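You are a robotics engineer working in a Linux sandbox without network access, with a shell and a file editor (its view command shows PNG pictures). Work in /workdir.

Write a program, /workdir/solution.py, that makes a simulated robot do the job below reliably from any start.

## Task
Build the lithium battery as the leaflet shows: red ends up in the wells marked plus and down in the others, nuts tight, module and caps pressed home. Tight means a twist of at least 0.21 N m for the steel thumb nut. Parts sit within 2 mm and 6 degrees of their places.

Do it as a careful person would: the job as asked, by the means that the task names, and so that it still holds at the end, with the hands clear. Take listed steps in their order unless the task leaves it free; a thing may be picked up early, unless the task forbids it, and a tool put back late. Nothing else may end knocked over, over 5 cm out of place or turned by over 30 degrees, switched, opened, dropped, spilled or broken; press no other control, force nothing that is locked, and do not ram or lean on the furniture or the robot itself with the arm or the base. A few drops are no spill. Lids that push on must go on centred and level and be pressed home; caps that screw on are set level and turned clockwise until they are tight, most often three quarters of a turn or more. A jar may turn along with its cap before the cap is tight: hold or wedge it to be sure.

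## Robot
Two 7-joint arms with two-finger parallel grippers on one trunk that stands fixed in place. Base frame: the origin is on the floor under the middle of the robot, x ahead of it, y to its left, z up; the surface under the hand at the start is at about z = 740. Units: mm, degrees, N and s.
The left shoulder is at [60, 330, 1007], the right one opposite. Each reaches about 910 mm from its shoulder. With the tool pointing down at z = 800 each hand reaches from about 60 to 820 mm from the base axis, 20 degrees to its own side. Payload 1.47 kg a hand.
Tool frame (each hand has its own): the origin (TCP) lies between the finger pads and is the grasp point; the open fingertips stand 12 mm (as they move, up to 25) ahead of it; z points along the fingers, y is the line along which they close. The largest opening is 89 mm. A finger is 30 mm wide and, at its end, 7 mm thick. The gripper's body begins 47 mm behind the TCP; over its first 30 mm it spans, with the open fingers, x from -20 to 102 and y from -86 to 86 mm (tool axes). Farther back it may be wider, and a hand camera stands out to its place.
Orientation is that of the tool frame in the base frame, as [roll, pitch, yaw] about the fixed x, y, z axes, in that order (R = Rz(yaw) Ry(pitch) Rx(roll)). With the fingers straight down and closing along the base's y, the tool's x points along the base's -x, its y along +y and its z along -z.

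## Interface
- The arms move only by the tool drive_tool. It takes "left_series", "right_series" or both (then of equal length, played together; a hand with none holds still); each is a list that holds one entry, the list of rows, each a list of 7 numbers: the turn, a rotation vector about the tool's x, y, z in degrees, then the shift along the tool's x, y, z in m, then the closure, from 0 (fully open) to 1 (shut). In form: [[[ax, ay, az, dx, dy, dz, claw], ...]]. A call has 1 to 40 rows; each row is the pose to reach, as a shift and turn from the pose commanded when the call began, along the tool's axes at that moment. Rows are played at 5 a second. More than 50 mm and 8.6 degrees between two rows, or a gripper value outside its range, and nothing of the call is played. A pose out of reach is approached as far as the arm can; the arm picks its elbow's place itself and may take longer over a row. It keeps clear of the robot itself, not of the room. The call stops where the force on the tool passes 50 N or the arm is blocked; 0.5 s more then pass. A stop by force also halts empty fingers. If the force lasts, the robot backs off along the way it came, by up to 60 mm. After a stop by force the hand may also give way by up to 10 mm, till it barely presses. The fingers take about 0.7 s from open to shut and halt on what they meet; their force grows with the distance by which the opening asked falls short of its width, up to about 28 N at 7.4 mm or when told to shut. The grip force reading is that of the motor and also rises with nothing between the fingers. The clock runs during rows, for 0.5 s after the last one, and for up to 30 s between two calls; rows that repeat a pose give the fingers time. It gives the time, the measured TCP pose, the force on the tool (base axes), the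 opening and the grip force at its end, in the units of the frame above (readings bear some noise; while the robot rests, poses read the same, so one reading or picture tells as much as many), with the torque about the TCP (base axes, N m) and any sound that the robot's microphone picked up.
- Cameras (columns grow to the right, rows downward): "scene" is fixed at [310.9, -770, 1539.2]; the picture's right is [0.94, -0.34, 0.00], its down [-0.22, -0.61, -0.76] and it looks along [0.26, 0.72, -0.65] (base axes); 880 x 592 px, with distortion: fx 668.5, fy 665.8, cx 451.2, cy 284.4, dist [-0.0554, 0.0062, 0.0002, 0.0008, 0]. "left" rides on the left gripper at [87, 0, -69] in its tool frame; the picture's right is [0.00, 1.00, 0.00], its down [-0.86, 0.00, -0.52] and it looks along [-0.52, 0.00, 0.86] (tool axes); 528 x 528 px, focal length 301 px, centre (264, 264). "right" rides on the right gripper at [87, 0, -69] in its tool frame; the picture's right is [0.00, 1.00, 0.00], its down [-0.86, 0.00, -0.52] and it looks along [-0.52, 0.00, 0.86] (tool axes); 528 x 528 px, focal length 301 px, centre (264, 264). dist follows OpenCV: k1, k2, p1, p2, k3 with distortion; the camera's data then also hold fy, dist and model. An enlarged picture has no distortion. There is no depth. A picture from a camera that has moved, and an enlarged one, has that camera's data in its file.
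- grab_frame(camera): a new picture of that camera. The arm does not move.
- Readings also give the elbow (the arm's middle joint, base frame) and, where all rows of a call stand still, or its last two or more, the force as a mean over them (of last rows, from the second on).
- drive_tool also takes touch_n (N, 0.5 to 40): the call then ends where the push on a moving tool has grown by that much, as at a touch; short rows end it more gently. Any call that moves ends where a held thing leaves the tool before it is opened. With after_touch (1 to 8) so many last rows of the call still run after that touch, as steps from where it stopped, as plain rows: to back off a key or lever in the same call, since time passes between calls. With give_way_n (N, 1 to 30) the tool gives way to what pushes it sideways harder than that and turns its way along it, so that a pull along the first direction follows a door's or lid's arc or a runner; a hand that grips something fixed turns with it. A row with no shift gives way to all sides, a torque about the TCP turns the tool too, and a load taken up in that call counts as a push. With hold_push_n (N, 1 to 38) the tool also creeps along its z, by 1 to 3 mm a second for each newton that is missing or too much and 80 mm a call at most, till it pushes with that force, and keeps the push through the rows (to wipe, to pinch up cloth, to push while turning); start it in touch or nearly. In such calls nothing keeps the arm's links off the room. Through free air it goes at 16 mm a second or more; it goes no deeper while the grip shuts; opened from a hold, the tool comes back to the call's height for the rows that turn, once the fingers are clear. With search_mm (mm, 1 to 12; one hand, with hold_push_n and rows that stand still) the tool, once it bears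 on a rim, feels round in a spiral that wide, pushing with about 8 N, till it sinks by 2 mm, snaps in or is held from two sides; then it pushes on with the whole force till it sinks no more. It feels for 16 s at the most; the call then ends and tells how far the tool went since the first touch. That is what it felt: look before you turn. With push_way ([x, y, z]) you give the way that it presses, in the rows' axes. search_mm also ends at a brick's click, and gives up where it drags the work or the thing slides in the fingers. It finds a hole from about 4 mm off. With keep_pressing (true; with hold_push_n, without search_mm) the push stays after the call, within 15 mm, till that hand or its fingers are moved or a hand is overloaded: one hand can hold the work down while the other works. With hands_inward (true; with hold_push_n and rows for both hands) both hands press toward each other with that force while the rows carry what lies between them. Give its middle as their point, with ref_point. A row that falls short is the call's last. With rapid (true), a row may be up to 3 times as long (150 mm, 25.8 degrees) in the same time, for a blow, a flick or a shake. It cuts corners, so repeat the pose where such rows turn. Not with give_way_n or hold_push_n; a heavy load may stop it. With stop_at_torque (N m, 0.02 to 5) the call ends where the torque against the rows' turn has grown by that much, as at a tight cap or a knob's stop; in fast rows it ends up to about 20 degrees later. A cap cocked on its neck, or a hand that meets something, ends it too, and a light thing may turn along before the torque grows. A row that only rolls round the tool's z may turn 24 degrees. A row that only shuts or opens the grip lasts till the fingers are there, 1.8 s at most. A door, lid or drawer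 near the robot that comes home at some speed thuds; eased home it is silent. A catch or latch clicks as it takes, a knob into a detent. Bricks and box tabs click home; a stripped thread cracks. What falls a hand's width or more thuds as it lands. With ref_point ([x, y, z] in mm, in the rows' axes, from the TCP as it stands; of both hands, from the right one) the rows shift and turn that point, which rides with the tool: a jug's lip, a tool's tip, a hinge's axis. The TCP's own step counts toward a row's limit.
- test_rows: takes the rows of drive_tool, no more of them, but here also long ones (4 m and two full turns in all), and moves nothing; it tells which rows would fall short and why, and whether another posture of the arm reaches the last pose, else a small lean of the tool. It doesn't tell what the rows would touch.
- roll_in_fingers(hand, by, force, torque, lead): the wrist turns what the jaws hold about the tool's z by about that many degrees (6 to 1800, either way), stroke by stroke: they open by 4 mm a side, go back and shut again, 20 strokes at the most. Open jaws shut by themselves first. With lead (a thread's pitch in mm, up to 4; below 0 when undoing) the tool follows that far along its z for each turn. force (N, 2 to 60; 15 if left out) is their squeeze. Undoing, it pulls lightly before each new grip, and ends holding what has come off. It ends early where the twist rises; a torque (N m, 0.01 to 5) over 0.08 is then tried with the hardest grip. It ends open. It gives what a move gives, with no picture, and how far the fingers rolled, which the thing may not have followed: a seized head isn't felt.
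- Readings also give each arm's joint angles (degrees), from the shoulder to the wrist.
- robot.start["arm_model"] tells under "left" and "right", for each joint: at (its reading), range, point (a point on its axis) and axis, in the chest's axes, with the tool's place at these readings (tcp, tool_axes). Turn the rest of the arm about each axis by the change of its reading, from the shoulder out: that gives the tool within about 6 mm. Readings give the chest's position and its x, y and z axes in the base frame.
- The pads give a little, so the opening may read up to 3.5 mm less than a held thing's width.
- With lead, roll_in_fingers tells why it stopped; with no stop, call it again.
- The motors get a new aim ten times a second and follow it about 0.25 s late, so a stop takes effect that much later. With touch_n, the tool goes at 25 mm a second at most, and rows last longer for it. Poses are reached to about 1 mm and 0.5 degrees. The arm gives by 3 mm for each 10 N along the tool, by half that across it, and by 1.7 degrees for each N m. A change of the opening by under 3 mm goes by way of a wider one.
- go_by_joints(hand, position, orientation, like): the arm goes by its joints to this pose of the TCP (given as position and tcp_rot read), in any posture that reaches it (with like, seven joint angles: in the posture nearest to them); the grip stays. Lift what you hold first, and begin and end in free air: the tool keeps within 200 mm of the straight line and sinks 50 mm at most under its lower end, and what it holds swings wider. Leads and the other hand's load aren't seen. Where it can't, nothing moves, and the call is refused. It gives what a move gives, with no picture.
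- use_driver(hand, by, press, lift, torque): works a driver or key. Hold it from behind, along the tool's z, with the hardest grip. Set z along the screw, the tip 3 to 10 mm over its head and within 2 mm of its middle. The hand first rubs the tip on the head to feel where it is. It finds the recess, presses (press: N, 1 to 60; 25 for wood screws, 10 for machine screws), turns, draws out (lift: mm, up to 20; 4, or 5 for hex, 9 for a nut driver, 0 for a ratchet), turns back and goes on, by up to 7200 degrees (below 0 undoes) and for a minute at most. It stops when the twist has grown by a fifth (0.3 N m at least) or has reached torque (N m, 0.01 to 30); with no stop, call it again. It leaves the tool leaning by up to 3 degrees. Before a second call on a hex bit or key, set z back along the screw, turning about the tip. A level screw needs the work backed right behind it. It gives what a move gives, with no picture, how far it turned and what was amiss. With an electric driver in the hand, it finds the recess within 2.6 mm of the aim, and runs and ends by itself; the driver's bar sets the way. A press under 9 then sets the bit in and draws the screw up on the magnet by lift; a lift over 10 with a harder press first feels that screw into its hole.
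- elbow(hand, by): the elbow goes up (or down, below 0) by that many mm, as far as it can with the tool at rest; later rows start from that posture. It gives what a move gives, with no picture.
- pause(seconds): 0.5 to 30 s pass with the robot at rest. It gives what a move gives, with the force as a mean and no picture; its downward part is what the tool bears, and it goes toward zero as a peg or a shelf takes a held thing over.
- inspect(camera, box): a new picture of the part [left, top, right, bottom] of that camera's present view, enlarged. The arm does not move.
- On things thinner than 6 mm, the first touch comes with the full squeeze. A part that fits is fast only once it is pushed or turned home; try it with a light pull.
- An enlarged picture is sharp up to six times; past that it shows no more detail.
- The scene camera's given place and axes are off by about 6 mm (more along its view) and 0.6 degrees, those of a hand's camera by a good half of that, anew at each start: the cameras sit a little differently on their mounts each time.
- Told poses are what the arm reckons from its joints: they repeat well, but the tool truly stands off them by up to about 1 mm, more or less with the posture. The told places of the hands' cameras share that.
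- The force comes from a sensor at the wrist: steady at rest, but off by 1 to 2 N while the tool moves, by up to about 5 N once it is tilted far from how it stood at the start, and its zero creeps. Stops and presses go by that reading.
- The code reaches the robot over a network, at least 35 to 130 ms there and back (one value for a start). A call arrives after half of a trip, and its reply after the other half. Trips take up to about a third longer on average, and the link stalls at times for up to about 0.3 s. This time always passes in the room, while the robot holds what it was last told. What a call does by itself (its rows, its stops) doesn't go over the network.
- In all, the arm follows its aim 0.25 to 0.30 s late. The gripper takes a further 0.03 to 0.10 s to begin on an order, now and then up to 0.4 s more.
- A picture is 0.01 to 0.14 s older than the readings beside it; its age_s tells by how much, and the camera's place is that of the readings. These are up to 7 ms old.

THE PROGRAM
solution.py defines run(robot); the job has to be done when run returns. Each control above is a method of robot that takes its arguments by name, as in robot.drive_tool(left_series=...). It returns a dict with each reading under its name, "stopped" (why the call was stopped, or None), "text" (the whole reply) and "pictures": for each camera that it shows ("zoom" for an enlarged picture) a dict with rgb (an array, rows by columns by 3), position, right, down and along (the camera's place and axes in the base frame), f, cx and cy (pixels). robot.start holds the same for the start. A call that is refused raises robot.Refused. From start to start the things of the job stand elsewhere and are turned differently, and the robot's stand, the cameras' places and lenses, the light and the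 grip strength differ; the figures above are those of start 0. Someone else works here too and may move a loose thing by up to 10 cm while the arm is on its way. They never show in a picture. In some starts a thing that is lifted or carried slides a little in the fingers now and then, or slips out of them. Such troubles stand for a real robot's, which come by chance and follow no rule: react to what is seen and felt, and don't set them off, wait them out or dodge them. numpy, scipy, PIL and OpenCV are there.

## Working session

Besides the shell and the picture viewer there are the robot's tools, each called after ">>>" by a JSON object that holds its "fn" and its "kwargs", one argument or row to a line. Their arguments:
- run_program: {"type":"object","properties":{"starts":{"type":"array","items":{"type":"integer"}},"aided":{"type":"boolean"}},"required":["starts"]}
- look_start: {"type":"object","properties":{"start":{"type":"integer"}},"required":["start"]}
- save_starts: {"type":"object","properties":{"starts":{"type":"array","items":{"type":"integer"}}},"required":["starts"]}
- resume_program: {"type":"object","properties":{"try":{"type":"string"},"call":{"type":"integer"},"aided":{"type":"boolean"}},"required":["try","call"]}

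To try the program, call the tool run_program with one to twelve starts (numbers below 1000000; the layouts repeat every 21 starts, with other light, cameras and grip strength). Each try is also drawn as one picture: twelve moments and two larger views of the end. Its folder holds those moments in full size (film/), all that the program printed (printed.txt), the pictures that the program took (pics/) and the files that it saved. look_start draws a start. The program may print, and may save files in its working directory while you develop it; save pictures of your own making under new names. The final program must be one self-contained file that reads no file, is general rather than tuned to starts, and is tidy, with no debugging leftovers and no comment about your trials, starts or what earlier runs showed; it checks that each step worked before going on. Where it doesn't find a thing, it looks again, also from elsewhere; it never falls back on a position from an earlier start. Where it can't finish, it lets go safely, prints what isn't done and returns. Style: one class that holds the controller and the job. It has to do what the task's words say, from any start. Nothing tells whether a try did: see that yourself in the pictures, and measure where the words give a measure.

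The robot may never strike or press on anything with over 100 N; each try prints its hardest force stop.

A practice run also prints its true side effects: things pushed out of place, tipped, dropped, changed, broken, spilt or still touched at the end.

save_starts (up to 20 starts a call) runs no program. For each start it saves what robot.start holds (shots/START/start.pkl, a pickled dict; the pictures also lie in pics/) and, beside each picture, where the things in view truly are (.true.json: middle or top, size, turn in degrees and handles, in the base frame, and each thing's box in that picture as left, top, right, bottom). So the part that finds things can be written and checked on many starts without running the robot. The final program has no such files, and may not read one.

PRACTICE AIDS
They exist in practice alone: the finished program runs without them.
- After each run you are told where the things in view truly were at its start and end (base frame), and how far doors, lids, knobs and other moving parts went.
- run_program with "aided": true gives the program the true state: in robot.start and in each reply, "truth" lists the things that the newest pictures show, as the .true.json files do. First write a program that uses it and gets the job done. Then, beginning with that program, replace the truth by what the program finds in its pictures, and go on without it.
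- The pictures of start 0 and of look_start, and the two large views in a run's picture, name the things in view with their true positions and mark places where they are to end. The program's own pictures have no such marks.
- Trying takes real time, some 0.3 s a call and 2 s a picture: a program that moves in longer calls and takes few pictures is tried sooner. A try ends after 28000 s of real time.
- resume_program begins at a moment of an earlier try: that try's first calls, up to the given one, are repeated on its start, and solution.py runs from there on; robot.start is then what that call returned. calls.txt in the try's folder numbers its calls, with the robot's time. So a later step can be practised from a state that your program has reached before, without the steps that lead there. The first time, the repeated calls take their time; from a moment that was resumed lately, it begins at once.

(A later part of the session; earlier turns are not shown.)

```bash
cd /workdir; ls; wc -l src/*.py; cat src/a_head.py
```

```text
dev
pics
runs
shots
solution.py
src
start0
view
  306 src/a_head.py
  155 src/a_more.py
  104 src/b_core.py
  165 src/c_sight.py
   83 src/d_find.py
  129 src/e_look.py
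  120 src/f_plan.py
  235 src/g_job.py
 1297 total
"""Builds the lithium battery of the leaflet with a two-armed robot.

Every part is a small model of boxes and rods.  The hand cameras find the parts
by their outlines; a planner picks the hand, the grip and, where a part lies the
wrong way or too far off, a place to set it down and take it anew.  Each step is
checked by touch, sound or sight before the next one begins.

Lengths are in mm, angles in degrees, poses are 4 x 4 matrices.
"""
from types import SimpleNamespace as Record

import cv2
import numpy as np
from scipy.spatial.transform import Rotation

X, Y, Z = np.eye(3)
TABLE, TRAY_TOP, CRUISE, WIDEST = 740.0, 751.0, 885.0, 88.9
HANDS = ("left", "right")
OTHER = dict(zip(HANDS, HANDS[::-1]))
# How far a pose may be off, as shifts and turns: of a thing that rests on the floor, and of any other.
RESTING, LOOSE = (9, 9, 0.1, 0.1, 0.1, 12), (9, 9, 6, 12, 12, 12)
# The same in the tool's axes: of a part as it was gripped, and of one that has slid between the pads.
GRIPPED, SLID = (2, 0.5, 0.3, 0.5, 2, 0.5), (9, 0.5, 9, 1, 15, 1)
NUDGES = 1.2 * np.array([0 * X, 0 * X, X, -X, Y, -Y])


def frame(turn=(0, 0, 0), shift=(0, 0, 0)):
    """Poses from rotation vectors and shifts."""
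    turn, shift = np.broadcast_arrays(np.asarray(turn, float), np.asarray(shift, float))
    pose = np.zeros(turn.shape[:-1] + (4, 4))
    matrices = Rotation.from_rotvec(np.radians(turn.reshape(-1, 3))).as_matrix()
    pose[..., :3, :3] = matrices.reshape(turn.shape + (3,))
    pose[..., :3, 3] = shift
    pose[..., 3, 3] = 1
    return pose


def turned(axis, angles):
    return frame(np.multiply.outer(angles, axis))


def shifted(shift):
    return frame(shift=shift)


def raised(pose, height):
    return shifted(height * Z) @ pose


def inverse(pose):
    result = np.array(pose)
    result[..., :3, :3] = np.swapaxes(pose[..., :3, :3], -1, -2)
    result[..., :3, 3] = -(result[..., :3, :3] @ pose[..., :3, 3:])[..., 0]
    return result


def spun(pose, vectors):
    return vectors @ np.swapaxes(pose[..., :3, :3], -1, -2)


def placed(pose, points):
    offset = pose[..., :3, 3]
    return spun(pose, points) + (offset if pose.ndim == 2 else offset[..., None, :])


def turn_of(pose):
    return np.degrees(Rotation.from_matrix(pose[..., :3, :3]).as_rotvec())


def length(vectors):
    return np.linalg.norm(vectors, axis=-1)


def angle_between(a, b):
    return np.degrees(np.arccos(np.clip((a * b).sum(-1), -1, 1)))


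def lattice(*ranges):
    return np.stack(np.meshgrid(*ranges, indexing="ij"), -1).reshape(-1, len(ranges))


def about(pose, turn, point):
    """The pose after a turn (base axes) about a point."""
    return frame(turn, point) @ shifted(-np.asarray(point)) @ pose


def tool_at(position, heading=0.0, tilt=0.0):
    """Fingers down with the camera toward the heading; a tilt swings the fingertips that way."""
    return shifted(position) @ turned(Z, heading) @ turned(Y, -tilt) @ turned(X, 180)


def levelled(pose, height):
    return frame(np.degrees(np.arctan2(pose[1, 0], pose[0, 0])) * Z, (*pose[:2, 3], height))


def camera_of(picture):
    return np.vstack([np.column_stack([picture[key] for key in ("right", "down", "along", "position")]), (0, 0, 0, 1)])


# ---------------------------------------------------------------- shapes
# A colour is the direction, in log RGB, in which a face differs from what lies beside it.
RED, BLUE, GREEN = np.array([[1.4, -1.4, 0], [-1.6, 0, 1.6], [-2, 2, 0]])
YELLOW, LIGHT = np.array([[-1.5, 3, -1.5], [0.8, 0.8, 0.8]])
DARK, UNWOODEN, ANY = -LIGHT, 1.6 * BLUE, np.zeros(3)


def edge(points, normal, hidden, outward, colour, radius=0.0):
    """Edge samples of a face.  They show while its normal faces the camera and `hidden` does not."""
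    tangent = np.cross(normal, outward) if np.any(normal) else outward
    columns = np.broadcast_arrays(points, tangent, normal, hidden, colour)
    return np.hstack([*columns, np.full((len(points), 1), radius)])


def spread(extent):
    count = int(np.clip(0.75 * extent ** 0.7, 1, 26))
    return ((np.arange(count) + 0.5) / count - 0.5) * extent


def block(x, y, z0, z1, size_x, size_y, sides=None, top=None, rounding=0.0):
    """A box, or a flat mark where z0 == z1; `sides` colours its outline, `top` its upper face."""
    centre, half = np.array([x, y, (z0 + z1) / 2]), np.array([size_x, size_y, z1 - z0]) / 2
    core, samples = half - rounding, []
    for i, j, s, t in lattice(range(3), range(3), (1, -1), (1, -1)):
        marked = top is not None and (i, s) == (2, 1)
        if i != j and (marked or sides is not None):
            normal, outward, k = s * np.eye(3)[i], t * np.eye(3)[j], 3 - i - j
            points = centre + core * (normal + outward) + np.outer(spread(2 * core[k]), np.eye(3)[k])
            samples.append(edge(points, normal, outward * (not marked), outward, top if marked else sides, rounding))
    return [[*centre, *half, 0]] * bool(z1 > z0), samples


def rod(x, y, z0, z1, diameter, sides=None, top=None, bottom=None, rounding=(0.0, 0.0)):
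    """An upright cylinder, or a round mark where z0 == z1; `rounding` is for its lower and upper rim."""
    centre, radius = np.array([x, y, (z0 + z1) / 2]), diameter / 2
    angles = np.linspace(0, 2 * np.pi, int(np.clip(diameter, 10, 24)), endpoint=False)
    radial, samples = np.c_[np.cos(angles), np.sin(angles), 0 * angles], []
    for normal, face, fillet in ((-Z, bottom, rounding[0]), (Z, top, rounding[1])):
        points = centre + radial * (radius - fillet) + normal * ((z1 - z0) / 2 - fillet)
        if face is not None:
            samples.append(edge(points, normal, 0 * Z, radial, face, fillet))
        elif sides is not None:
            samples.append(edge(points, normal, radial, radial, sides, fillet))
        if sides is not None:
            samples.append(edge(points, radial, normal, normal, sides, fillet))
            axis = centre + np.outer(spread(z1 - z0 - 2 * max(rounding)), Z)
            samples.append(edge(axis, 0 * Z, 0 * Z, normal, sides, radius))
    return [[*centre, radius, radius, (z1 - z0) / 2, 1]] * bool(z1 > z0), samples


def skin(solids, spacing):
    """Points on the surfaces of solids."""
    clouds = []
    for *centre, a, b, c, is_rod in solids:
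        half = np.array([a, b, c])
        points = lattice(*[np.linspace(-1, 1, int(np.ceil(2 * h / spacing)) + 1) for h in half])
        points = points[abs(points).max(1) == 1]
        if is_rod:
            points[:, :2] *= (abs(points[:, :2]).max(1) / (length(points[:, :2]) + 1e-9))[:, None]
        clouds.append(centre + points * half)
    return np.vstack(clouds)


def shape(pieces, rests=None, step=5.0, cue=None, rotary=False):
    """A model.  It is looked for in its `rests` (turns), every `step` mm where its middle shows the `cue`."""
    solids = np.array([solid for piece in pieces for solid in piece[0]], float)
    samples = np.vstack([rows for piece in pieces for rows in piece[1]])
    hull = skin(solids, max(4, solids[:, 3:6].max() / 12))
    return Record(solids=solids, samples=samples, hull=hull, size=length(hull).max(),
                  corners=[skin([solid], 12 if solid[6] else 999) for solid in solids],
                  rests=rests, step=step, cue=cue, rotary=rotary)


def rolled(rolls, count, widest=180):
    """Turns by each roll about y and then by `count` yaws."""
    yaws = np.linspace(-widest, widest, count, endpoint=False)
    return (turned(Z, yaws)[:, None] @ turned(Y, np.array(rolls, float))).reshape(-1, 4, 4)


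ENDWISE = turned(Y, np.array([0.0, 180.0]))
# Wells in the leaflet's order, back row first: x, y and whether the red end is up.
WELLS = [(33 - 66 * row, 100 - 40 * i, (i + row) % 2 == 0) for row in range(2) for i in range(6)]
WELL_FLOOR, LID_SEAT, STUD_Y, STUD_TOP = 9.0, 71.0, 137.0, 95.0
CONNECTOR_TOP, TERMINALS = 27.5, {"black cap": (-33, 98), "red cap": (-33, -98)}


def well_signs(x, y, plus):
    z = WELL_FLOOR + 0.6
    if plus:
        return [rod(x, y, z, z, 26, top=RED), block(x, y, z, z, 4, 16, top=LIGHT), block(x, y, z, z, 16, 4, top=LIGHT)]
    return [rod(x, y, z, z, 26, top=LIGHT), block(x, y, z, z, 4, 16, top=DARK)]


def cap(colour):
    return shape([rod(0, 0, -10, 9.6, 19.7, colour, rounding=(1.3, 3)), rod(0, 0, -10, -10, 10.5, bottom=DARK)],
                 np.r_[ENDWISE, rolled([90], 12)], 4, colour, rotary=True)


SHAPES = {
    "tray": shape([block(0, 0, 0, 11, 340, 720), block(0, 0, 11, 11, 320, 700, top=UNWOODEN)]
                  + [rod(x, y, 11, 17, 42.3, top=-UNWOODEN) for x, y in lattice((-95, -29, 37, 103), (201, 263, 325))]
                  + [block(x, -296, 11, 23, 6, 80, top=-UNWOODEN) for x in (88, 110)]
                  + [block(x, -200, 11, 33, 24, 24) for x in (-60, 80)],
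                  rolled([0], 12, 24), 12),
    "leaflet": shape([([], block(0, 0, 0, 320, 4, 410, UNWOODEN)[1])]
                     + [block(0, 0, z, z + 20, 4, 410) for z in range(0, 320, 20)], rolled([30], 10, 25), 16),
    "holder": shape([block(0, 0, 0, 6, 116, 310, DARK), block(-36, -136, 6, 6, 36, 30, top=RED),
                     block(0, 0, 6, WELL_FLOOR, 106, 240)]
                    + [block(x, 0, 6, 27.5, 3.5, 240) for x in (-51.25, -14.75, 14.75, 51.25)]
                    + [block(x, y, 6, 27.5, 40, 7) for x, y in lattice((33, -33), np.linspace(-120, 120, 7))]
                    + [block(0, y, 6, 40, 12, 16) for y in (98, -98)]
                    + [rod(0, y, 6, STUD_TOP, 8) for y in (STUD_Y, -STUD_Y)]
                    + [sign for well in WELLS for sign in well_signs(*well)],
                    rolled([0], 20, 50), 7),
    "lid": shape([block(0, 0, 8, 13, 106, 310, DARK), block(0, 0, 13, CONNECTOR_TOP, 24, 60, top=LIGHT),
                  block(0, 11, CONNECTOR_TOP, CONNECTOR_TOP, 4.2, 18.2, top=DARK),
                  block(0, -14, CONNECTOR_TOP, CONNECTOR_TOP, 4.2, 10.2, top=DARK),
                  rod(-33, -98, 13, 14.5, 28, top=RED), rod(-33, 98, 13, 14.5, 28, top=ANY)]
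                 + [block(x, 0, 0, 8, 2, 310) for x in (52, -52)]
                 + [block(x, y, 14, 14, 16, 56, top=LIGHT) for x, y in ((33, 80), (33, 0), (33, -80), (-33, 40), (-33, -40))]
                 + [rod(0, y, 13, 13, 9.6, top=DARK) for y in (STUD_Y, -STUD_Y)]
                 + [rod(x, y, 14.5, 30, 9, ANY, rounding=(0, 1.2)) for x, y in TERMINALS.values()],
                 rolled([0], 60), 8, LIGHT),
    "divider": shape([block(0, 0, -33, 33, 2, 200, YELLOW)], rolled([0], 60, 90), 5),
    "cell": shape([rod(0, 0, -35, 27, 32, BLUE, rounding=(1, 0)), rod(0, 0, 27, 34, 32, RED, rounding=(0, 1)),
                   rod(0, 0, 34, 35, 12, top=-RED), rod(0, 0, -35, -35, 28.5, bottom=ANY)],
                  np.r_[ENDWISE, rolled([90], 20)], 6, BLUE, rotary=True),
    "module": shape([block(0, 0, -8, 8, 29.6, 67.6, GREEN, rounding=1.2), block(0, -22, 8, 8, 22.2, 16.2, top=-GREEN),
                     block(0, 11, -18, -8, 3.8, 18, DARK), block(0, -14, -18, -8, 3.8, 10, DARK)],
                    np.concatenate([rolled([0, 36, -36, 90, -90, 180], 24)]
                                   + [rolled([0], 24) @ turned(X, pitch) for pitch in (25, -25)]), 5, GREEN),
    "red cap": cap(RED),
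    "black cap": cap(DARK),
    "nut": shape([rod(0, 0, -1, 11, 27.2, ANY, top=ANY), rod(0, 0, -11, -1, 16, ANY, bottom=ANY),
                  rod(0, 0, 11, 11, 8.6, top=DARK), rod(0, 0, -11, -11, 8.6, bottom=DARK)],
                 np.r_[ENDWISE, rolled([90, 65], 12)], 4, ANY, rotary=True),
    "stud": shape([rod(0, 0, -10, 0, 8, LIGHT, rounding=(0, 1.4))], rotary=True),
}
COUNTS = {"tray": 1, "leaflet": 1, "holder": 1, "lid": 1, "divider": 1, "cell": 12,
          "module": 1, "red cap": 1, "black cap": 1, "nut": 2}


def fingertip(gap):
    """How far the fingertips stand ahead of the TCP."""
    return np.sqrt(55 ** 2 - (gap / 2 - 9) ** 2) - 30.04


def finger_solids(gap):
    tip, inner = fingertip(gap), gap / 2
    return np.array([block(0, side * (inner + y), tip - z0, tip - z1, width, thick)[0][0] for side in (1, -1)
                     for y, z0, z1, width, thick in ((3.5, 38, 0, 30, 7), (10, 38, 10, 16, 6))])


def hand_solids(gap):
    """The gripper without its fingers: links, body, camera and wrist."""
    tip, inner = fingertip(gap), gap / 2
    links = [block(0, side * (inner + y), tip - z0, tip - z1, 24, thick) for side in (1, -1)
             for y, z0, z1, thick in ((14, 50, 26, 22), (18, 62, 38, 36), (22, 80, 50, 52))]
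    body = [block(7, 0, -80, -47, 56, 104), block(-43, 0, -115, -80, 26, 34), block(96, 0, -98, -64, 36, 26),
            block(-1, 0, -155, -80, 74, 104), block(60, 0, -128, -88, 50, 16), rod(0, 0, -290, -155, 90)]
    return np.array([piece[0][0] for piece in links + body])


def entry(solids, origin, direction, shrink=0.0):
    """For each solid and ray, after how many direction lengths the ray enters it (inf if it misses)."""
    solids = solids[:, None]
    origin, half = origin - solids[..., :3], np.maximum(solids[..., 3:6] - shrink, 0.1)
    direction = np.where(abs(direction) < 1e-9, 1e-9, direction)
    near, far = (-half * np.sign(direction) - origin) / direction, (half * np.sign(direction) - origin) / direction
    near, far = near.max(-1), far.min(-1)
    a = (direction[..., :2] ** 2).sum(-1)
    middle = -(origin[..., :2] * direction[..., :2]).sum(-1) / a
    spare = half[..., 0] ** 2 - ((origin[..., :2] + middle[..., None] * direction[..., :2]) ** 2).sum(-1)
    chord = np.where(solids[..., 6] > 0, np.sign(spare) * np.sqrt(abs(spare) / a), np.inf)
    near, far = np.maximum(near, middle - chord), np.minimum(far, middle + chord)
    return np.where((near < far) & (far > 0), near, np.inf)


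# ---------------------------------------------------------------- heights
GRID_ORIGIN, GRID_SIZE = np.array([-100, -900]), np.array([1300, 1800])


def relief_of(things):
    """The heights of things on a 1 mm grid over the workplace, kept by the margin they are widened by."""
    tops = [placed(thing.pose, corners) for thing in things for corners in thing.shape.corners]
    heights = np.full(GRID_SIZE, TABLE, np.float32)
    for points in sorted(tops, key=lambda points: points[:, 2].max()):
        polygon = cv2.convexHull(((points[:, :2] - GRID_ORIGIN)[:, ::-1] * 8).astype(np.int32))
        cv2.fillConvexPoly(heights, polygon, points[:, 2].max(), shift=3)
    return {0: heights}


def under(relief, points, margin=0):
    """The greatest height within `margin` of each point."""
    if margin not in relief:
        form = cv2.MORPH_ELLIPSE if margin < 10 else cv2.MORPH_RECT
        relief[margin] = cv2.dilate(relief[0], cv2.getStructuringElement(form, (2 * margin + 1,) * 2))
    cells = np.clip((points[..., :2] - GRID_ORIGIN + 0.5).astype(int), 0, GRID_SIZE - 1)
    return relief[margin][cells[..., 0], cells[..., 1]]


def clearance(relief, poses, points, margin):
    """For each pose, how far the points that ride with it are above everything."""
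    batches = (placed(batch, points) for batch in np.array_split(poses, len(poses) // 500 + 1))
    return np.concatenate([(cloud[..., 2] - under(relief, cloud, margin)).min(-1) for cloud in batches])
```

```bash
cd /workdir; cat src/a_more.py src/b_core.py
```

```text
# ---------------------------------------------------------------- grips
def hand_points(*gaps):
    """Points on the hand at each of these openings."""
    return Record(tips=skin(finger_solids(gaps[0])[::2], 99), fingers=skin(np.vstack([*map(finger_solids, gaps)]), 7),
                  front=skin(np.r_[hand_solids(gaps[0])[:6], hand_solids(gaps[-1])[:9]], 14),
                  back=skin(hand_solids(0)[9:], 24))


def pinch(kind, closings, width, face, enough, depths, sides=(0,), turns=np.arange(0, 360, 7.5), spare=10.0, cost=0.0):
    """The tool poses, in a part's axes, that pinch it along the y axes of the `closings`, and what each costs.

    `face` is the extent in x and z of what the pads can press on, `enough` the share of it that holds well.
    """
    contacts = lattice(*[np.linspace(-0.5, 0.5, min(int(size) + 1, 41)) * size for size in (face[0], 0, face[1])])
    body, tip, grips, costs = skin(SHAPES[kind].solids, 5), fingertip(width), [], []
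    depth, side = lattice(depths, sides).T[..., None]
    for closing in closings:
        for turn in turned(Y, np.array(turns, float)):
            x, _, z = spun(inverse(turn), contacts).T
            end = z.min() + depth
            middle = (x * (z < end)).sum(1, keepdims=True) / (z < end).sum(1, keepdims=True) + side
            hold = ((abs(x - middle) < 14) & (z < end - 0.5) & (z > end - 38)).mean(1) / enough
            tools = closing @ turn @ shifted(np.c_[middle, 0 * end, end - tip])
            u, v, w = np.moveaxis(placed(inverse(tools), body), -1, 0)
            on_palm = w < np.where(abs(u) < 45, tip - 50, -55)
            on_finger = (abs(v) > width / 2 + 0.6) & (abs(u) < 17) & (w < tip + 1.5)
            good = (hold > 0.25) & ~(on_palm | on_finger).any(1)
            grips.append(tools[good])
            costs.append((cost + 10 * (1 - np.minimum(hold, 1)) ** 2 + (side[:, 0] / 14) ** 2 - 0.2 * np.minimum(hold, 1.3))[good])
    return Record(width=width, opening=width + spare, grips=np.concatenate(grips), costs=np.concatenate(costs),
                  points=hand_points(width, width + spare))


def both_ways(turn=(0, 0, 0), shift=(0, 0, 0)):
    return frame(turn, shift) @ turned(Z, np.array([0.0, 180.0]))


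def small_pinches(kind, middle, width, height, enough):
    """Plain pinches of a small round part, and finely spaced ones by a corner of the pads that can turn it over."""
    alike = kind, [shifted(middle * Z)], width, (0, height), enough
    return [pinch(*alike, (6, 9, 12, 15, 19), (-7, 0, 7)),
            pinch(*alike, np.arange(4, 17, 1.5), np.arange(-13, 14, 2), lattice((30, 60), (0, 90, 180, 270)).sum(1))]


PINCHES = {
    "cell": [pinch("cell", [frame()], 32, (0, 68), 0.32, (14, 19, 25, 33, 42), (-10, 0, 10)),
             pinch("cell", both_ways(90 * X), 70, (20, 20), 0.8, (16, 19), turns=[0], spare=12, cost=1)],
    "divider": [pinch("divider", both_ways(90 * Z), 2, (30, 66), 0.2, (11, 14, 17, 20), spare=8)],
    "lid": [pinch("lid", both_ways(shift=20.25 * Z), 60, (24, 14.5), 0.8, (10, 12.5)),
            pinch("lid", both_ways(90 * Z, 20.25 * Z), 24, (30, 14.5), 0.8, (10, 12.5), cost=3)],
    "module": [pinch("module", both_ways(90 * Z), 29.6, (40, 16), 0.55, (10, 14, 18, 24), (-8, 0, 8)),
               pinch("module", both_ways(), 67.6, (29.6, 16), 0.75, (10, 14, 18, 24), (-8, 0, 8))],
    "nut": small_pinches("nut", 5, 27.2, 12, 0.9),
    **{kind: small_pinches(kind, 0, 19.7, 18, 0.7) for kind in TERMINALS},
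}
# The turns that leave a part as it was, and those in which it can be set down on the way.
TWINS = {kind: turned(Z, np.arange(0.0, 360, 15 if SHAPES[kind].rotary else 180 if kind == "divider" else 360))
         for kind in PINCHES}
PARK_TURNS = {**{kind: np.r_[ENDWISE, rolled([90], 8)] for kind in PINCHES}, "divider": np.zeros((0, 4, 4)),
              "lid": rolled([0], 8), "module": rolled([36, -36, 90, -90, 180], 8)}
# How far the hand may lean, and how far the part may be off the hand's axis, when a part goes into its place.
LEAN_LIMITS = {"cell": (31, 99), "divider": (23, 99), "lid": (16, 99), "module": (23, 7), "nut": (3, 1),
               "red cap": (23, 9), "black cap": (23, 9)}


REGRIP_COST = 4.0


# Where each part goes, in the holder's axes and in the leaflet's order.
SEATS = ([("cell", shifted([x, y, WELL_FLOOR + 35]) @ ENDWISE[int(not red_up)]) for x, y, red_up in WELLS]
         + [("divider", shifted(42 * Z)), ("lid", shifted(LID_SEAT * Z))]
         + [("nut", shifted([0, y, LID_SEAT + 24])) for y in (STUD_Y, -STUD_Y)]
         + [("module", shifted((LID_SEAT + CONNECTOR_TOP + 8) * Z))]
         + [(kind, shifted([x, y, LID_SEAT + 24.5])) for kind, (x, y) in TERMINALS.items()])


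def joined(base, part, pose):
    """The model of a base with an upright or upturned part fixed on it; edges under that part are left out."""
    solids, samples = part.solids.copy(), part.samples.copy()
    solids[:, :3], samples[:, :3] = placed(pose, solids[:, :3]), placed(pose, samples[:, :3])
    samples[:, 3:12] = spun(pose, samples[:, 3:12].reshape(-1, 3)).reshape(-1, 9)
    showing = np.isinf(entry(solids, base.samples[:, :3], Z, -0.5)).all(0)
    return shape([(base.solids, [base.samples[showing]]), (solids, [samples])], base.rests, base.step)


# ---------------------------------------------------------------- arms
def link_moves(arm, joints):
    """How each link has moved from where the arm's model has it."""
    moves = frame((joints - arm.at)[..., None] * arm.axes, arm.points) @ shifted(-arm.points)
    for i in range(1, 7):
        moves[..., i, :, :] = moves[..., i - 1, :, :] @ moves[..., i, :, :]
    return moves


def tool_of(arm, joints):
    return link_moves(arm, joints)[..., 6, :, :] @ arm.tool


def bones(arm, joints):
    """Points along the forearm, the last of them the wrist, and then at the corners of the hand."""
    moves, elbow, wrist = link_moves(arm, joints), arm.points[3], arm.points[5]
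    forearm = np.r_[elbow + np.outer((110, -110), arm.axes[3]), np.linspace(elbow, wrist, 5)]
    hand = np.array([(0, 0, -230), (0, 0, 20), (110, 0, -80), (-55, 0, -90), (0, 86, -60), (0, -86, -60)])
    return np.concatenate([placed(moves[:, 3], forearm), placed(moves[:, 6] @ arm.tool, hand)], 1)


def arm_of(model, chest):
    """An arm's chain, with the measures that it has when all joints read zero."""
    tool = shifted(model["tcp"])
    tool[:3, :3] = Rotation.from_matrix(np.transpose(model["tool_axes"])).as_matrix()
    axes = spun(chest, np.array(model["axis"]))
    arm = Record(at=np.array(model["at"]), points=placed(chest, np.array(model["point"])),
                 axes=axes / length(axes)[:, None], tool=chest @ tool, mirror=np.sign(axes[0, 2]))
    moves = link_moves(arm, np.zeros(7))
    elbow, wrist = (placed(moves[i], arm.points[i]) for i in (3, 5))
    arm.upper, arm.fore = elbow - arm.points[1], wrist - elbow
    arm.wrist = placed(inverse(moves[6] @ arm.tool), wrist)
    arm.rest = postures(arm, tool_at(arm.points[1] * (0, 1.1, 0) + (340, 0, 1170)))
    forearm = bones(arm, arm.rest[None])[0]
    arm.resting = np.r_[forearm, np.linspace(arm.points[1] - 250 * Z, arm.points[1], 4), [(arm.points[1] + forearm[2]) / 2]]
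    return arm


def postures(arm, tools):
    """Joint angles for tool poses, with the third joint at zero so that the elbow stands up; nan if out of reach."""
    x, y, z, position = np.moveaxis(tools[..., :3, :], -1, 0)
    upper, fore = length(arm.upper), length(arm.fore)
    hub = position + arm.wrist[2] * z - arm.points[1]
    pointing, outward = hub * (1, 1, 0), 0 * hub
    for _ in range(8):
        last, outward = outward, pointing - (pointing * z).sum(-1, keepdims=True) * z
        outward /= length(outward)[..., None] + 1e-9
        wrist = hub + arm.wrist[0] * outward
        span, bearing = length(wrist), np.arctan2(wrist[..., 1], wrist[..., 0])
        slope = np.arccos(wrist[..., 2] / span)
        shoulder = slope - np.arccos(np.clip((upper ** 2 + span ** 2 - fore ** 2) / (2 * upper * span), -1, 1))
        forearm = slope + np.arccos(np.clip((fore ** 2 + span ** 2 - upper ** 2) / (2 * fore * span), -1, 1))
        shoulder, forearm = shoulder - np.arctan2(*arm.upper[::2]), forearm - np.arctan2(*arm.fore[::2])
        pointing = np.stack([np.sin(forearm) * np.cos(bearing), np.sin(forearm) * np.sin(bearing), np.cos(forearm)], -1)
    level, hinge = np.stack([-np.sin(bearing), np.cos(bearing), 0 * bearing], -1), np.cross(outward, z)
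    twist = np.arctan2((np.cross(level, hinge) * pointing).sum(-1), (level * hinge).sum(-1))
    bend, roll = np.arccos((pointing * z).sum(-1)), np.arctan2(-(outward * y).sum(-1), (outward * x).sum(-1))
    joints = np.degrees(np.stack([arm.mirror * bearing, shoulder, 0 * span, forearm - shoulder,
                                  arm.mirror * twist, bend, arm.mirror * roll], -1))
    within = (joints > (-100, -70, -1, 36, -115, 12, -135)) & (joints < (100, 100, 1, 174, 115, 135, 135))
    return np.where((within.all(-1) & (angle_between(last, outward) < 1))[..., None], joints, np.nan)


class Trouble(Exception):
    """A step did not go as planned."""


class BatteryBuilder:
    """The controller of both arms and the job that it does."""

    def __init__(self, robot):
        self.robot, self.readings = robot, dict(robot.start)
        chest = shifted(robot.start["chest position"])
        chest[:3, :3] = np.transpose(robot.start["chest axes"])
        self.arms, self.eye, self.mount, self.opening = {}, {}, {}, {}
        for self.hand in HANDS:
            picture = robot.start["pictures"][self.hand]
            self.arms[self.hand] = arm_of(robot.start["arm_model"][self.hand], chest)
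            self.eye[self.hand] = Record(pose=inverse(self.tool()) @ camera_of(picture), f=picture["f"],
                                         half=len(picture["rgb"]) / 2)
            self.mount[self.hand], self.opening[self.hand] = np.eye(4), WIDEST
        self.things, self.shapes, self.to_come = [], dict(SHAPES), dict(COUNTS)
        self.load, self.holder, self.walls = None, None, np.full(2, np.inf)
        self.failures, self.surveys, self.done = [], 0, []

    # ------------------------------------------------------------ motion of the working hand

    def read(self, name):
        return np.array(self.readings[f"{self.hand}_{name}"], float)

    def tool(self):
        return frame(Rotation.from_euler("xyz", self.read("tcp_rot"), degrees=True).as_rotvec(degrees=True),
                     self.read("position"))

    def call(self, control, may_stop=False, **arguments):
        """Uses a control, keeps track of the load, and raises Trouble if the call is refused or cut short."""
        try:
            reply = getattr(self.robot, control)(**arguments)
        except self.robot.Refused as refusal:
            raise Trouble(f"{control} was refused: {refusal}")
        self.readings.update(reply)
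        if self.load:
            self.load.thing.pose = self.tool() @ self.load.pose
            if self.read("finger_gap") < self.load.way.width - 6 or "left the" in str(reply.get("stopped")):
                lost, self.load = self.load.thing, None
                self.things.remove(lost)
                raise Trouble(f"the {lost.kind} slipped out of the fingers")
        if reply.get("stopped") and not may_stop:
            raise Trouble(f"the {self.hand} hand was stopped: {reply['stopped']}")
        return reply

    def drive(self, rows, gaps=None, **options):
        """Plays rows of turns and shifts (mm) from the present pose, each with its opening of the fingers."""
        gaps = np.broadcast_to(self.opening[self.hand] if gaps is None else gaps, len(rows))
        self.opening[self.hand] = gaps[-1]
        series = np.c_[np.multiply(rows, [1, 1, 1, 1e-3, 1e-3, 1e-3]), 1 - gaps / WIDEST].tolist()
        return self.call("drive_tool", bool(options), **{f"{self.hand}_series": [series]}, **options)

    def move(self, *tools, step=45.0, dwell=0, **options):
        """Drives the tool along straight lines through the poses, `step` mm a row."""
        rows, last = [], np.eye(4)
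        for pose in inverse(self.tool()) @ np.array(tools):
            turn, shift = turn_of(inverse(last) @ pose), pose[:3, 3] - last[:3, 3]
            shares = np.linspace(0, 1, int(max(length(shift) / step, length(turn) / 8)) + 2)[1:, None]
            between, last = shifted(shares * shift) @ last @ frame(shares * turn), pose
            rows += [*np.c_[turn_of(between), between[:, :3, 3]]]
        return self.drive(rows + rows[-1:] * dwell, **options)

    def feel(self, *tools, force=4):
        """Moves slowly through the poses till something is touched; returns how far above the last one it ends."""
        self.move(*tools, step=4.5, touch_n=force)
        return self.tool()[2, 3] - tools[-1][2, 3]

    def open_to(self, gap):
        if gap != self.opening[self.hand]:
            self.drive(np.zeros((1, 6)), gap)

    def go(self, joints, tool=None):
        tool = tool_of(self.arms[self.hand], joints) if tool is None else tool
        self.call("go_by_joints", hand=self.hand, position=tool[:3, 3].tolist(), like=joints.tolist(),
                  orientation=Rotation.from_matrix(tool[:3, :3]).as_euler("xyz", degrees=True).tolist())

    def outside(self):
        """Points on the hand and its load, in the tool's axes."""
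        points = hand_points(float(self.read("finger_gap")))
        load = [placed(self.load.pose, self.load.thing.shape.hull)] if self.load else []
        return np.vstack([points.fingers, points.front, points.back, *load])

    def travel(self, tool):
        """Goes to a tool pose through free air, in an arch if the straight way is too low."""
        arm, start = self.arms[self.hand], self.read("joint angles")
        end, points, relief = postures(arm, tool), self.outside(), self.relief_without(self.load and self.load.thing)
        if np.isnan(end[0]):
            raise Trouble(f"the {self.hand} hand cannot reach {tool[:3, 3].round()}")
        routes, margins = [[]] + [[(start + end) / 2 - arch * np.eye(7)[1]] for arch in (6, 14, 26)], []
        for route in routes:
            path = np.linspace([start, *route], [*route, end], 70).reshape(-1, 7)
            margins.append(min(14, clearance(relief, tool_of(arm, path), points, 12).min(),
                               self.room(self.hand, path, relief).min() + 30))
        if max(margins) < 0:
            raise Trouble(f"no free way leads to {tool[:3, 3].round()}")
        for joints in routes[np.argmax(margins)]:
            self.go(joints)
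        self.go(end, tool)

    def rest(self):
        self.travel(tool_of(self.arms[self.hand], self.arms[self.hand].rest))

    def use(self, hand):
        """Makes a hand the working one; the other goes to rest."""
        if hand != self.hand:
            self.rest()
            self.hand = hand
```

```bash
cd /workdir; cat src/c_sight.py src/d_find.py
```

```text
    # ------------------------------------------------------------ sight

    def make_view(self, picture, hand, tool, gap):
        """A picture in log RGB with its camera's pose; the hand's own pixels are blanked."""
        view = Record(hand=hand, told=camera_of(picture), f=float(picture["f"]), centre=np.float32([picture["cx"], picture["cy"]]) - 0.5,
                      image=np.log(cv2.GaussianBlur(picture["rgb"].astype(np.float32), (0, 0), 0.8) + 10))
        solids = np.r_[finger_solids(gap), hand_solids(gap)[:7]] + [0, 0, 0, 1, 1, 1, 0]
        return self.blanked(view, [placed(tool, skin([solid], 8)) for solid in solids])

    def blanked(self, view, clouds):
        """The view without the pixels that clouds of points span."""
        blank, back = np.zeros(view.image.shape[:2], np.uint8), inverse(self.camera(view))
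        for points in clouds:
            points = placed(back, points)
            pixels = np.clip(self.pixels(view, points[points[:, 2] > 10]), -3e4, 3e4)
            if len(pixels):
                cv2.fillConvexPoly(blank, cv2.convexHull(pixels.astype(np.int32)), 1)
        return Record(**{**vars(view), "image": np.where(blank[..., None], np.float32(np.nan), view.image)})

    def camera(self, view):
        return view.told @ self.mount[view.hand]

    @staticmethod
    def pixels(view, points):
        return points[..., :2] * (view.f / np.maximum(points[..., 2:], 1e-3)) + view.centre

    def colours(self, view, points):
        """The picture's log RGB at points in the camera's axes; nan where it shows nothing."""
        pixels = self.pixels(view, points.reshape(-1, 3)).astype(np.float32)
        padded = np.resize(np.clip(pixels, -9, 9999), (len(pixels) // 1024 + 1, 1024, 2))
        values = cv2.remap(view.image, padded, None, cv2.INTER_LINEAR, borderValue=(np.nan,) * 3)
        return values.reshape(-1, 3)[:len(pixels)].reshape(points.shape)

    def hidden(self, view, points, things):
        """Which points lie behind the things."""
        eye, covered = self.camera(view)[:3, 3], np.zeros(len(points), bool)
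        for thing in things:
            back = inverse(thing.pose)
            covered |= (entry(thing.shape.solids, placed(back, eye), spun(back, points - eye), 0.5) < 1).any(0)
        return covered

    @staticmethod
    def outline(samples, eyes):
        """For eyes in a shape's axes: which samples show, where, and their outward directions."""
        point, tangent, normal, behind = (samples[:, i:i + 3] for i in (0, 3, 6, 9))
        sight = eyes[..., None, :] - point
        shows = ((sight * normal).sum(-1) >= 0) & ((sight * behind).sum(-1) <= 0)
        outward = np.cross(tangent, sight)
        outward /= length(outward)[..., None] + 1e-9
        return shows, point + outward * samples[:, 15:], outward

    @staticmethod
    def contrast(step, colour):
        """How well steps in relative brightness per channel go with the colours of their edges."""
        along = np.einsum("...i,...i", step, np.float32(colour))
        if colour.any(-1).all():
            return along
        return np.where(colour.any(-1), along, 1.5 * np.sqrt(np.einsum("...i,...i", step, step)))

    def evidence(self, model, turns, spots, views, reach):
        """How well the outline stands out for each spot and turn, comparing points `reach` inside and outside it."""
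        samples = model.samples[np.linspace(0, len(model.samples) - 1, min(len(model.samples), 160)).astype(int)]
        (total, count), tiles = np.zeros((2, len(spots), len(turns))), (spots[:, :2] // 80) @ [1, 1000]
        for view in views:
            back = inverse(self.camera(view))
            centres, local = placed(back, spots).astype(np.float32), back @ turns
            local[:, :3, 3] -= back[:3, 3]
            aside = abs(self.pixels(view, centres) - len(view.image) / 2).max(1)
            inside = aside < len(view.image) / 2 + view.f * model.size / abs(centres[:, 2])
            for tile in np.unique(tiles[inside]):
                batch = np.flatnonzero(inside & (tiles == tile))
                eyes = inverse(shifted(centres[batch].mean(0)) @ local)[:, :3, 3]
                shows, points, outward = self.outline(samples, eyes)
                eyes = eyes[np.nonzero(shows)[0]]
                shows[shows] = (entry(model.solids[:4], eyes, points[shows] - eyes, 0.5) > 1).all(0)
                rows, columns = np.nonzero(shows)
                points, outward = placed(local, points)[shows], spun(local, outward)[shows]
                inner, outer = (self.colours(view, centres[batch, None] + np.float32(points + side * outward))
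                                for side in (-reach, reach))
                gain = np.clip(self.contrast(inner - outer, samples[columns, 12:15]), 0, 1)
                per_turn = np.eye(len(turns), dtype=np.float32)[rows]
                total[batch] += np.nan_to_num(gain) @ per_turn
                count[batch] += np.isfinite(gain) @ per_turn
        return total / (count + 0.4 * len(samples))

    def match_edges(self, thing, view, reach, visible):
        """Looks across the outline for the picture's edges: points, directions, offsets, strengths, pixel sizes."""
        camera = self.camera(view)
        shows, points, outward = self.outline(thing.shape.samples, placed(inverse(thing.pose), camera[:3, 3]))
        shows &= visible
        points, outward = placed(thing.pose, points[shows]), spun(thing.pose, outward[shows])
        local, across = placed(inverse(camera), points), spun(inverse(camera), outward)
        pixel = abs(local[:, 2]) / view.f
        stride = np.maximum(reach / 10, 0.4 * pixel)[:, None]
        steps = np.arange(-13, 14)
        profile = np.exp(self.colours(view, local[:, None] + (stride * steps)[..., None] * across[:, None]))
        seen = np.isfinite(profile[:, 9:18]).all((1, 2))
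        profile, stride = profile[seen], stride[seen]
        change = (profile[:, :-4] - profile[:, 4:]) / np.nanmean(profile, 1, keepdims=True)
        strength = np.nan_to_num(self.contrast(change, thing.shape.samples[shows][seen][:, None, 12:15]))
        before, at, after = strength[:, :-2], strength[:, 1:-1], strength[:, 2:]
        peaks = np.where((at >= before) & (at >= after), np.clip(at, 0, 0.8) / (1 + (steps[3:-3] / 8) ** 2), 0)
        pick = np.arange(len(peaks)), peaks.argmax(1)
        between = (before - after)[pick] / np.minimum(2 * (before - 2 * at + after)[pick], -1e-6)
        offset = (steps[3:-3][pick[1]] + np.clip(between, -0.5, 0.5)) * stride[:, 0]
        return points[seen], outward[seen], offset, np.clip((peaks[pick] - 0.05) / 0.15, 0, 1), pixel[seen]

    def unhidden(self, thing, view, others):
        eye = placed(inverse(thing.pose), self.camera(view)[:3, 3])
        shows, points, _ = self.outline(thing.shape.samples, eye)
        points = placed(thing.pose, points)
        shows &= np.isfinite(self.colours(view, placed(inverse(self.camera(view)), points))[:, 0])
        if shows.any():
            near = [t for t in others if t is not thing
                    and length(t.pose[:2, 3] - thing.pose[:2, 3]) < t.shape.size + thing.shape.size + 100]
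            shows[shows] = ~self.hidden(view, points[shows], near + [thing])
        return shows

    def fit(self, things, views, reach, doubt=(20, 20, 20, 20, 20, 20), axes=np.eye(4), hand=None):
        """Draws the things' outlines onto the pictures' edges, and with `hand` corrects that camera's mount too.

        `doubt` says how far each pose may be off: shifts and turns about the given axes.
        Each thing gets its `quality` (the share of its outline found), `seen` and `merit`.
        """
        starts, size = [thing.pose for thing in things], 6 * len(things) + 6
        stiffness = np.kron(np.eye(2), axes[:3, :3]) @ np.diag(np.array(doubt, float) ** -2) @ np.kron(np.eye(2), axes[:3, :3].T)
        reaches = [reach, reach] + list(np.geomspace(reach, 0.8, int(1.5 * np.log2(reach)) + 2)[1:])
        for turn, reach in enumerate(reaches + [0.8]):
            if turn in (0, len(reaches) - 1):
                visible = [[self.unhidden(thing, view, self.things) for view in views] for thing in things]
            rows, found = [np.zeros((0, size + 3))], [[np.zeros(0)] for _ in things]
            for i, thing in enumerate(things):
                for view, mask in zip(views, visible[i]):
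                    if not mask.any():
                        continue
                    points, outward, offset, strength, pixel = self.match_edges(thing, view, reach, mask)
                    row = np.zeros((len(points), size + 3))
                    row[:, 6 * i:6 * i + 6] = np.c_[outward, np.radians(np.cross(points - thing.pose[:3, 3], outward))]
                    if view.hand == hand:
                        back = inverse(self.camera(view))
                        across = spun(back, outward)
                        row[:, -9:-3] = -np.c_[across, np.radians(np.cross(placed(back, points), across))]
                    row[:, -3:] = np.c_[offset, strength, np.hypot(0.6 * pixel, 0.15)]
                    rows.append(row)
                    found[i].append(strength * (abs(offset) < 0.45 + 1.2 * pixel))
            if turn == len(reaches):
                break
            rows = np.vstack(rows)
            slope, (offset, strength, noise) = rows[:, :-3], rows[:, -3:].T
            prior, pull = np.eye(size) * 1e-2, np.zeros(size)
            for i, (thing, start) in enumerate(zip(things, starts)):
                part = slice(6 * i, 6 * i + 6)
                prior[part, part] = 10 * stiffness
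                pull[part] = 10 * stiffness @ np.r_[start[:3, 3] - thing.pose[:3, 3], turn_of(start @ inverse(thing.pose))]
            step, noise = np.zeros(size), np.maximum(noise, reach / 5)
            for _ in range(5):
                weight = strength / (noise ** 2 + (offset - slope @ step) ** 2)
                step = np.linalg.solve(slope.T * weight @ slope + prior, slope.T @ (weight * offset) + pull)
            for thing, move in zip(things, step.reshape(-1, 6)):
                thing.pose = shifted(move[:3]) @ about(thing.pose, move[3:], thing.pose[:3, 3])
            if hand:
                self.mount[hand] = self.mount[hand] @ frame(step[-3:], step[-6:-3])
        for thing, hits in zip(things, map(np.concatenate, found)):
            thing.seen, thing.quality, thing.merit = len(hits), hits.sum() / max(len(hits), 1), (hits - 0.4).sum()

    def floor(self, points):
        """The height of the bare table or tray under points."""
        board, on_tray = SHAPES["tray"].solids[0], np.ones(points.shape[:-1], bool)
        for tray in self.of_kind("tray"):
            on_tray = (abs(placed(inverse(tray.pose), points)[..., :2]) < board[3:5]).all(-1)
        return TABLE + 2 * board[5] * on_tray

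    def of_kind(self, kind):
        return [thing for thing in self.things if thing.kind == kind]

    def stands_out(self, model, spots, views):
        """How much more of the model's cue colour each spot shows than its surroundings."""
        around = turned(Z, np.arange(0, 360, 45))[:, :3, 0]
        probes = np.r_[[0 * Z], around[::2] * model.step, around * 1.25 * model.size]
        strength = np.zeros((len(views), len(spots)))
        for view, row in zip(views, strength):
            points = placed(inverse(self.camera(view)), spots)
            inside = np.flatnonzero(np.isfinite(self.colours(view, points)[:, 0]))
            values = self.colours(view, points[inside, None] + spun(inverse(self.camera(view)), probes))
            steps = self.contrast(values[:, :5, None] - values[:, None, 5:], model.cue)
            row[inside] = np.nan_to_num(np.sort(steps, -1)[..., 2]).max(-1)
        return np.sort(strength, 0)[-2:].sum(0)

    def search(self, kind, views, centre, radius, count=1):
        """Adds up to `count` things of a kind that the views show within `radius` of a point, and returns them."""
        model = self.shapes[kind]
        spots = lattice(*[c + np.arange(-r, r + 1, model.step) for c, r in zip(centre, np.resize(radius, 2))], [0.0])
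        spots[:, 2] = self.floor(spots) if kind not in ("tray", "leaflet") else TABLE
        turns = model.rests.copy()
        turns[:, 2, 3] = -spun(turns, model.hull)[..., 2].min(1)
        known = [placed(t.pose, corners) for t in self.things for corners in t.shape.corners[13 * (t.kind == "tray"):]]
        unexplained = [self.blanked(view, known) for view in views]
        if model.cue is not None:
            spots = spots[under(relief_of(self.things), spots) < spots[:, 2] + 12.5]
            spots = spots[self.stands_out(model, spots + turns[:, 2, 3].mean() * Z, unexplained) > 0.3]
        scores, trials = self.evidence(model, turns, spots, unexplained, 0.7 * model.step), []
        while len(trials) < 3 + 2 * count and scores.max(initial=0) > 0.1:
            near = np.flatnonzero(length(spots - spots[scores.max(1).argmax()]) < 0.5 * model.size + 2 * model.step)
            local, least, rivals = scores[near], 0.6 * scores.max(), []
            scores[near] = 0
            while len(rivals) < (6 if count < 3 and model.size < 100 else 3) and local.max() > least:
                spot, turn = np.unravel_index(local.argmax(), local.shape)
                rivals.append(self.polish(kind, shifted(spots[near[spot]]) @ turns[turn], views))
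                axes = [2] if model.rotary else [0, 2]
                alike = angle_between(turns[:, :3].mT[:, axes], turns[turn, :3].T[axes]).max(1) < 32
                local[np.ix_(spots[near, 2] == spots[near[spot], 2], alike)] = 0
            trials.append(max(rivals, key=lambda thing: thing.merit))
        found = []
        for trial in sorted(trials, key=lambda trial: -trial.quality * trial.seen / (trial.seen + 20)):
            if len(found) < count and self.sure(trial) and not any(self.overlap(trial, thing) for thing in self.things):
                found.append(trial)
                self.things.append(trial)
        return found

    def polish(self, kind, pose, views):
        """Refines a rough pose on its rest, or off it where that fits clearly better."""
        model = self.shapes[kind]
        spots = pose[:3, 3] + lattice(*[np.linspace(-0.6, 0.6, 5) * model.step] * 2, [0])
        turns = turned(Z, np.linspace(-1, 1, 7) * np.degrees(1.2 * model.step / model.size)) @ shifted(-pose[:3, 3]) @ pose
        scores = self.evidence(model, turns, spots, views, 0.4 * model.step)
        spot, turn = np.unravel_index(scores.argmax(), scores.shape)
        thing = Record(kind=kind, shape=model, pose=shifted(spots[spot]) @ turns[turn])
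        self.fit([thing], views, 0.6 * model.step, RESTING)
        if model.size < 100 and 0.25 < thing.quality < 0.85:
            leaning = Record(**vars(thing))
            self.fit([leaning], views, model.step, LOOSE)
            if leaning.quality > max(thing.quality + 0.12, 0.6):
                return leaning
        return thing

    @staticmethod
    def sure(thing):
        return thing.quality > 0.45 and thing.seen > 12

    @staticmethod
    def overlap(thing, other):
        """Whether a good part of a thing lies inside another."""
        points = placed(inverse(other.pose) @ thing.pose, 0.7 * thing.shape.hull)
        solids = other.shape.solids[:1 if other.kind == "tray" else None, None]
        offsets = abs(points - solids[..., :3]) / solids[..., 3:6]
        inside = (offsets < 1).all(-1) & (length(offsets[..., :2]) * solids[..., 6] < 1)
        return inside.any(0).mean() > 0.12
```

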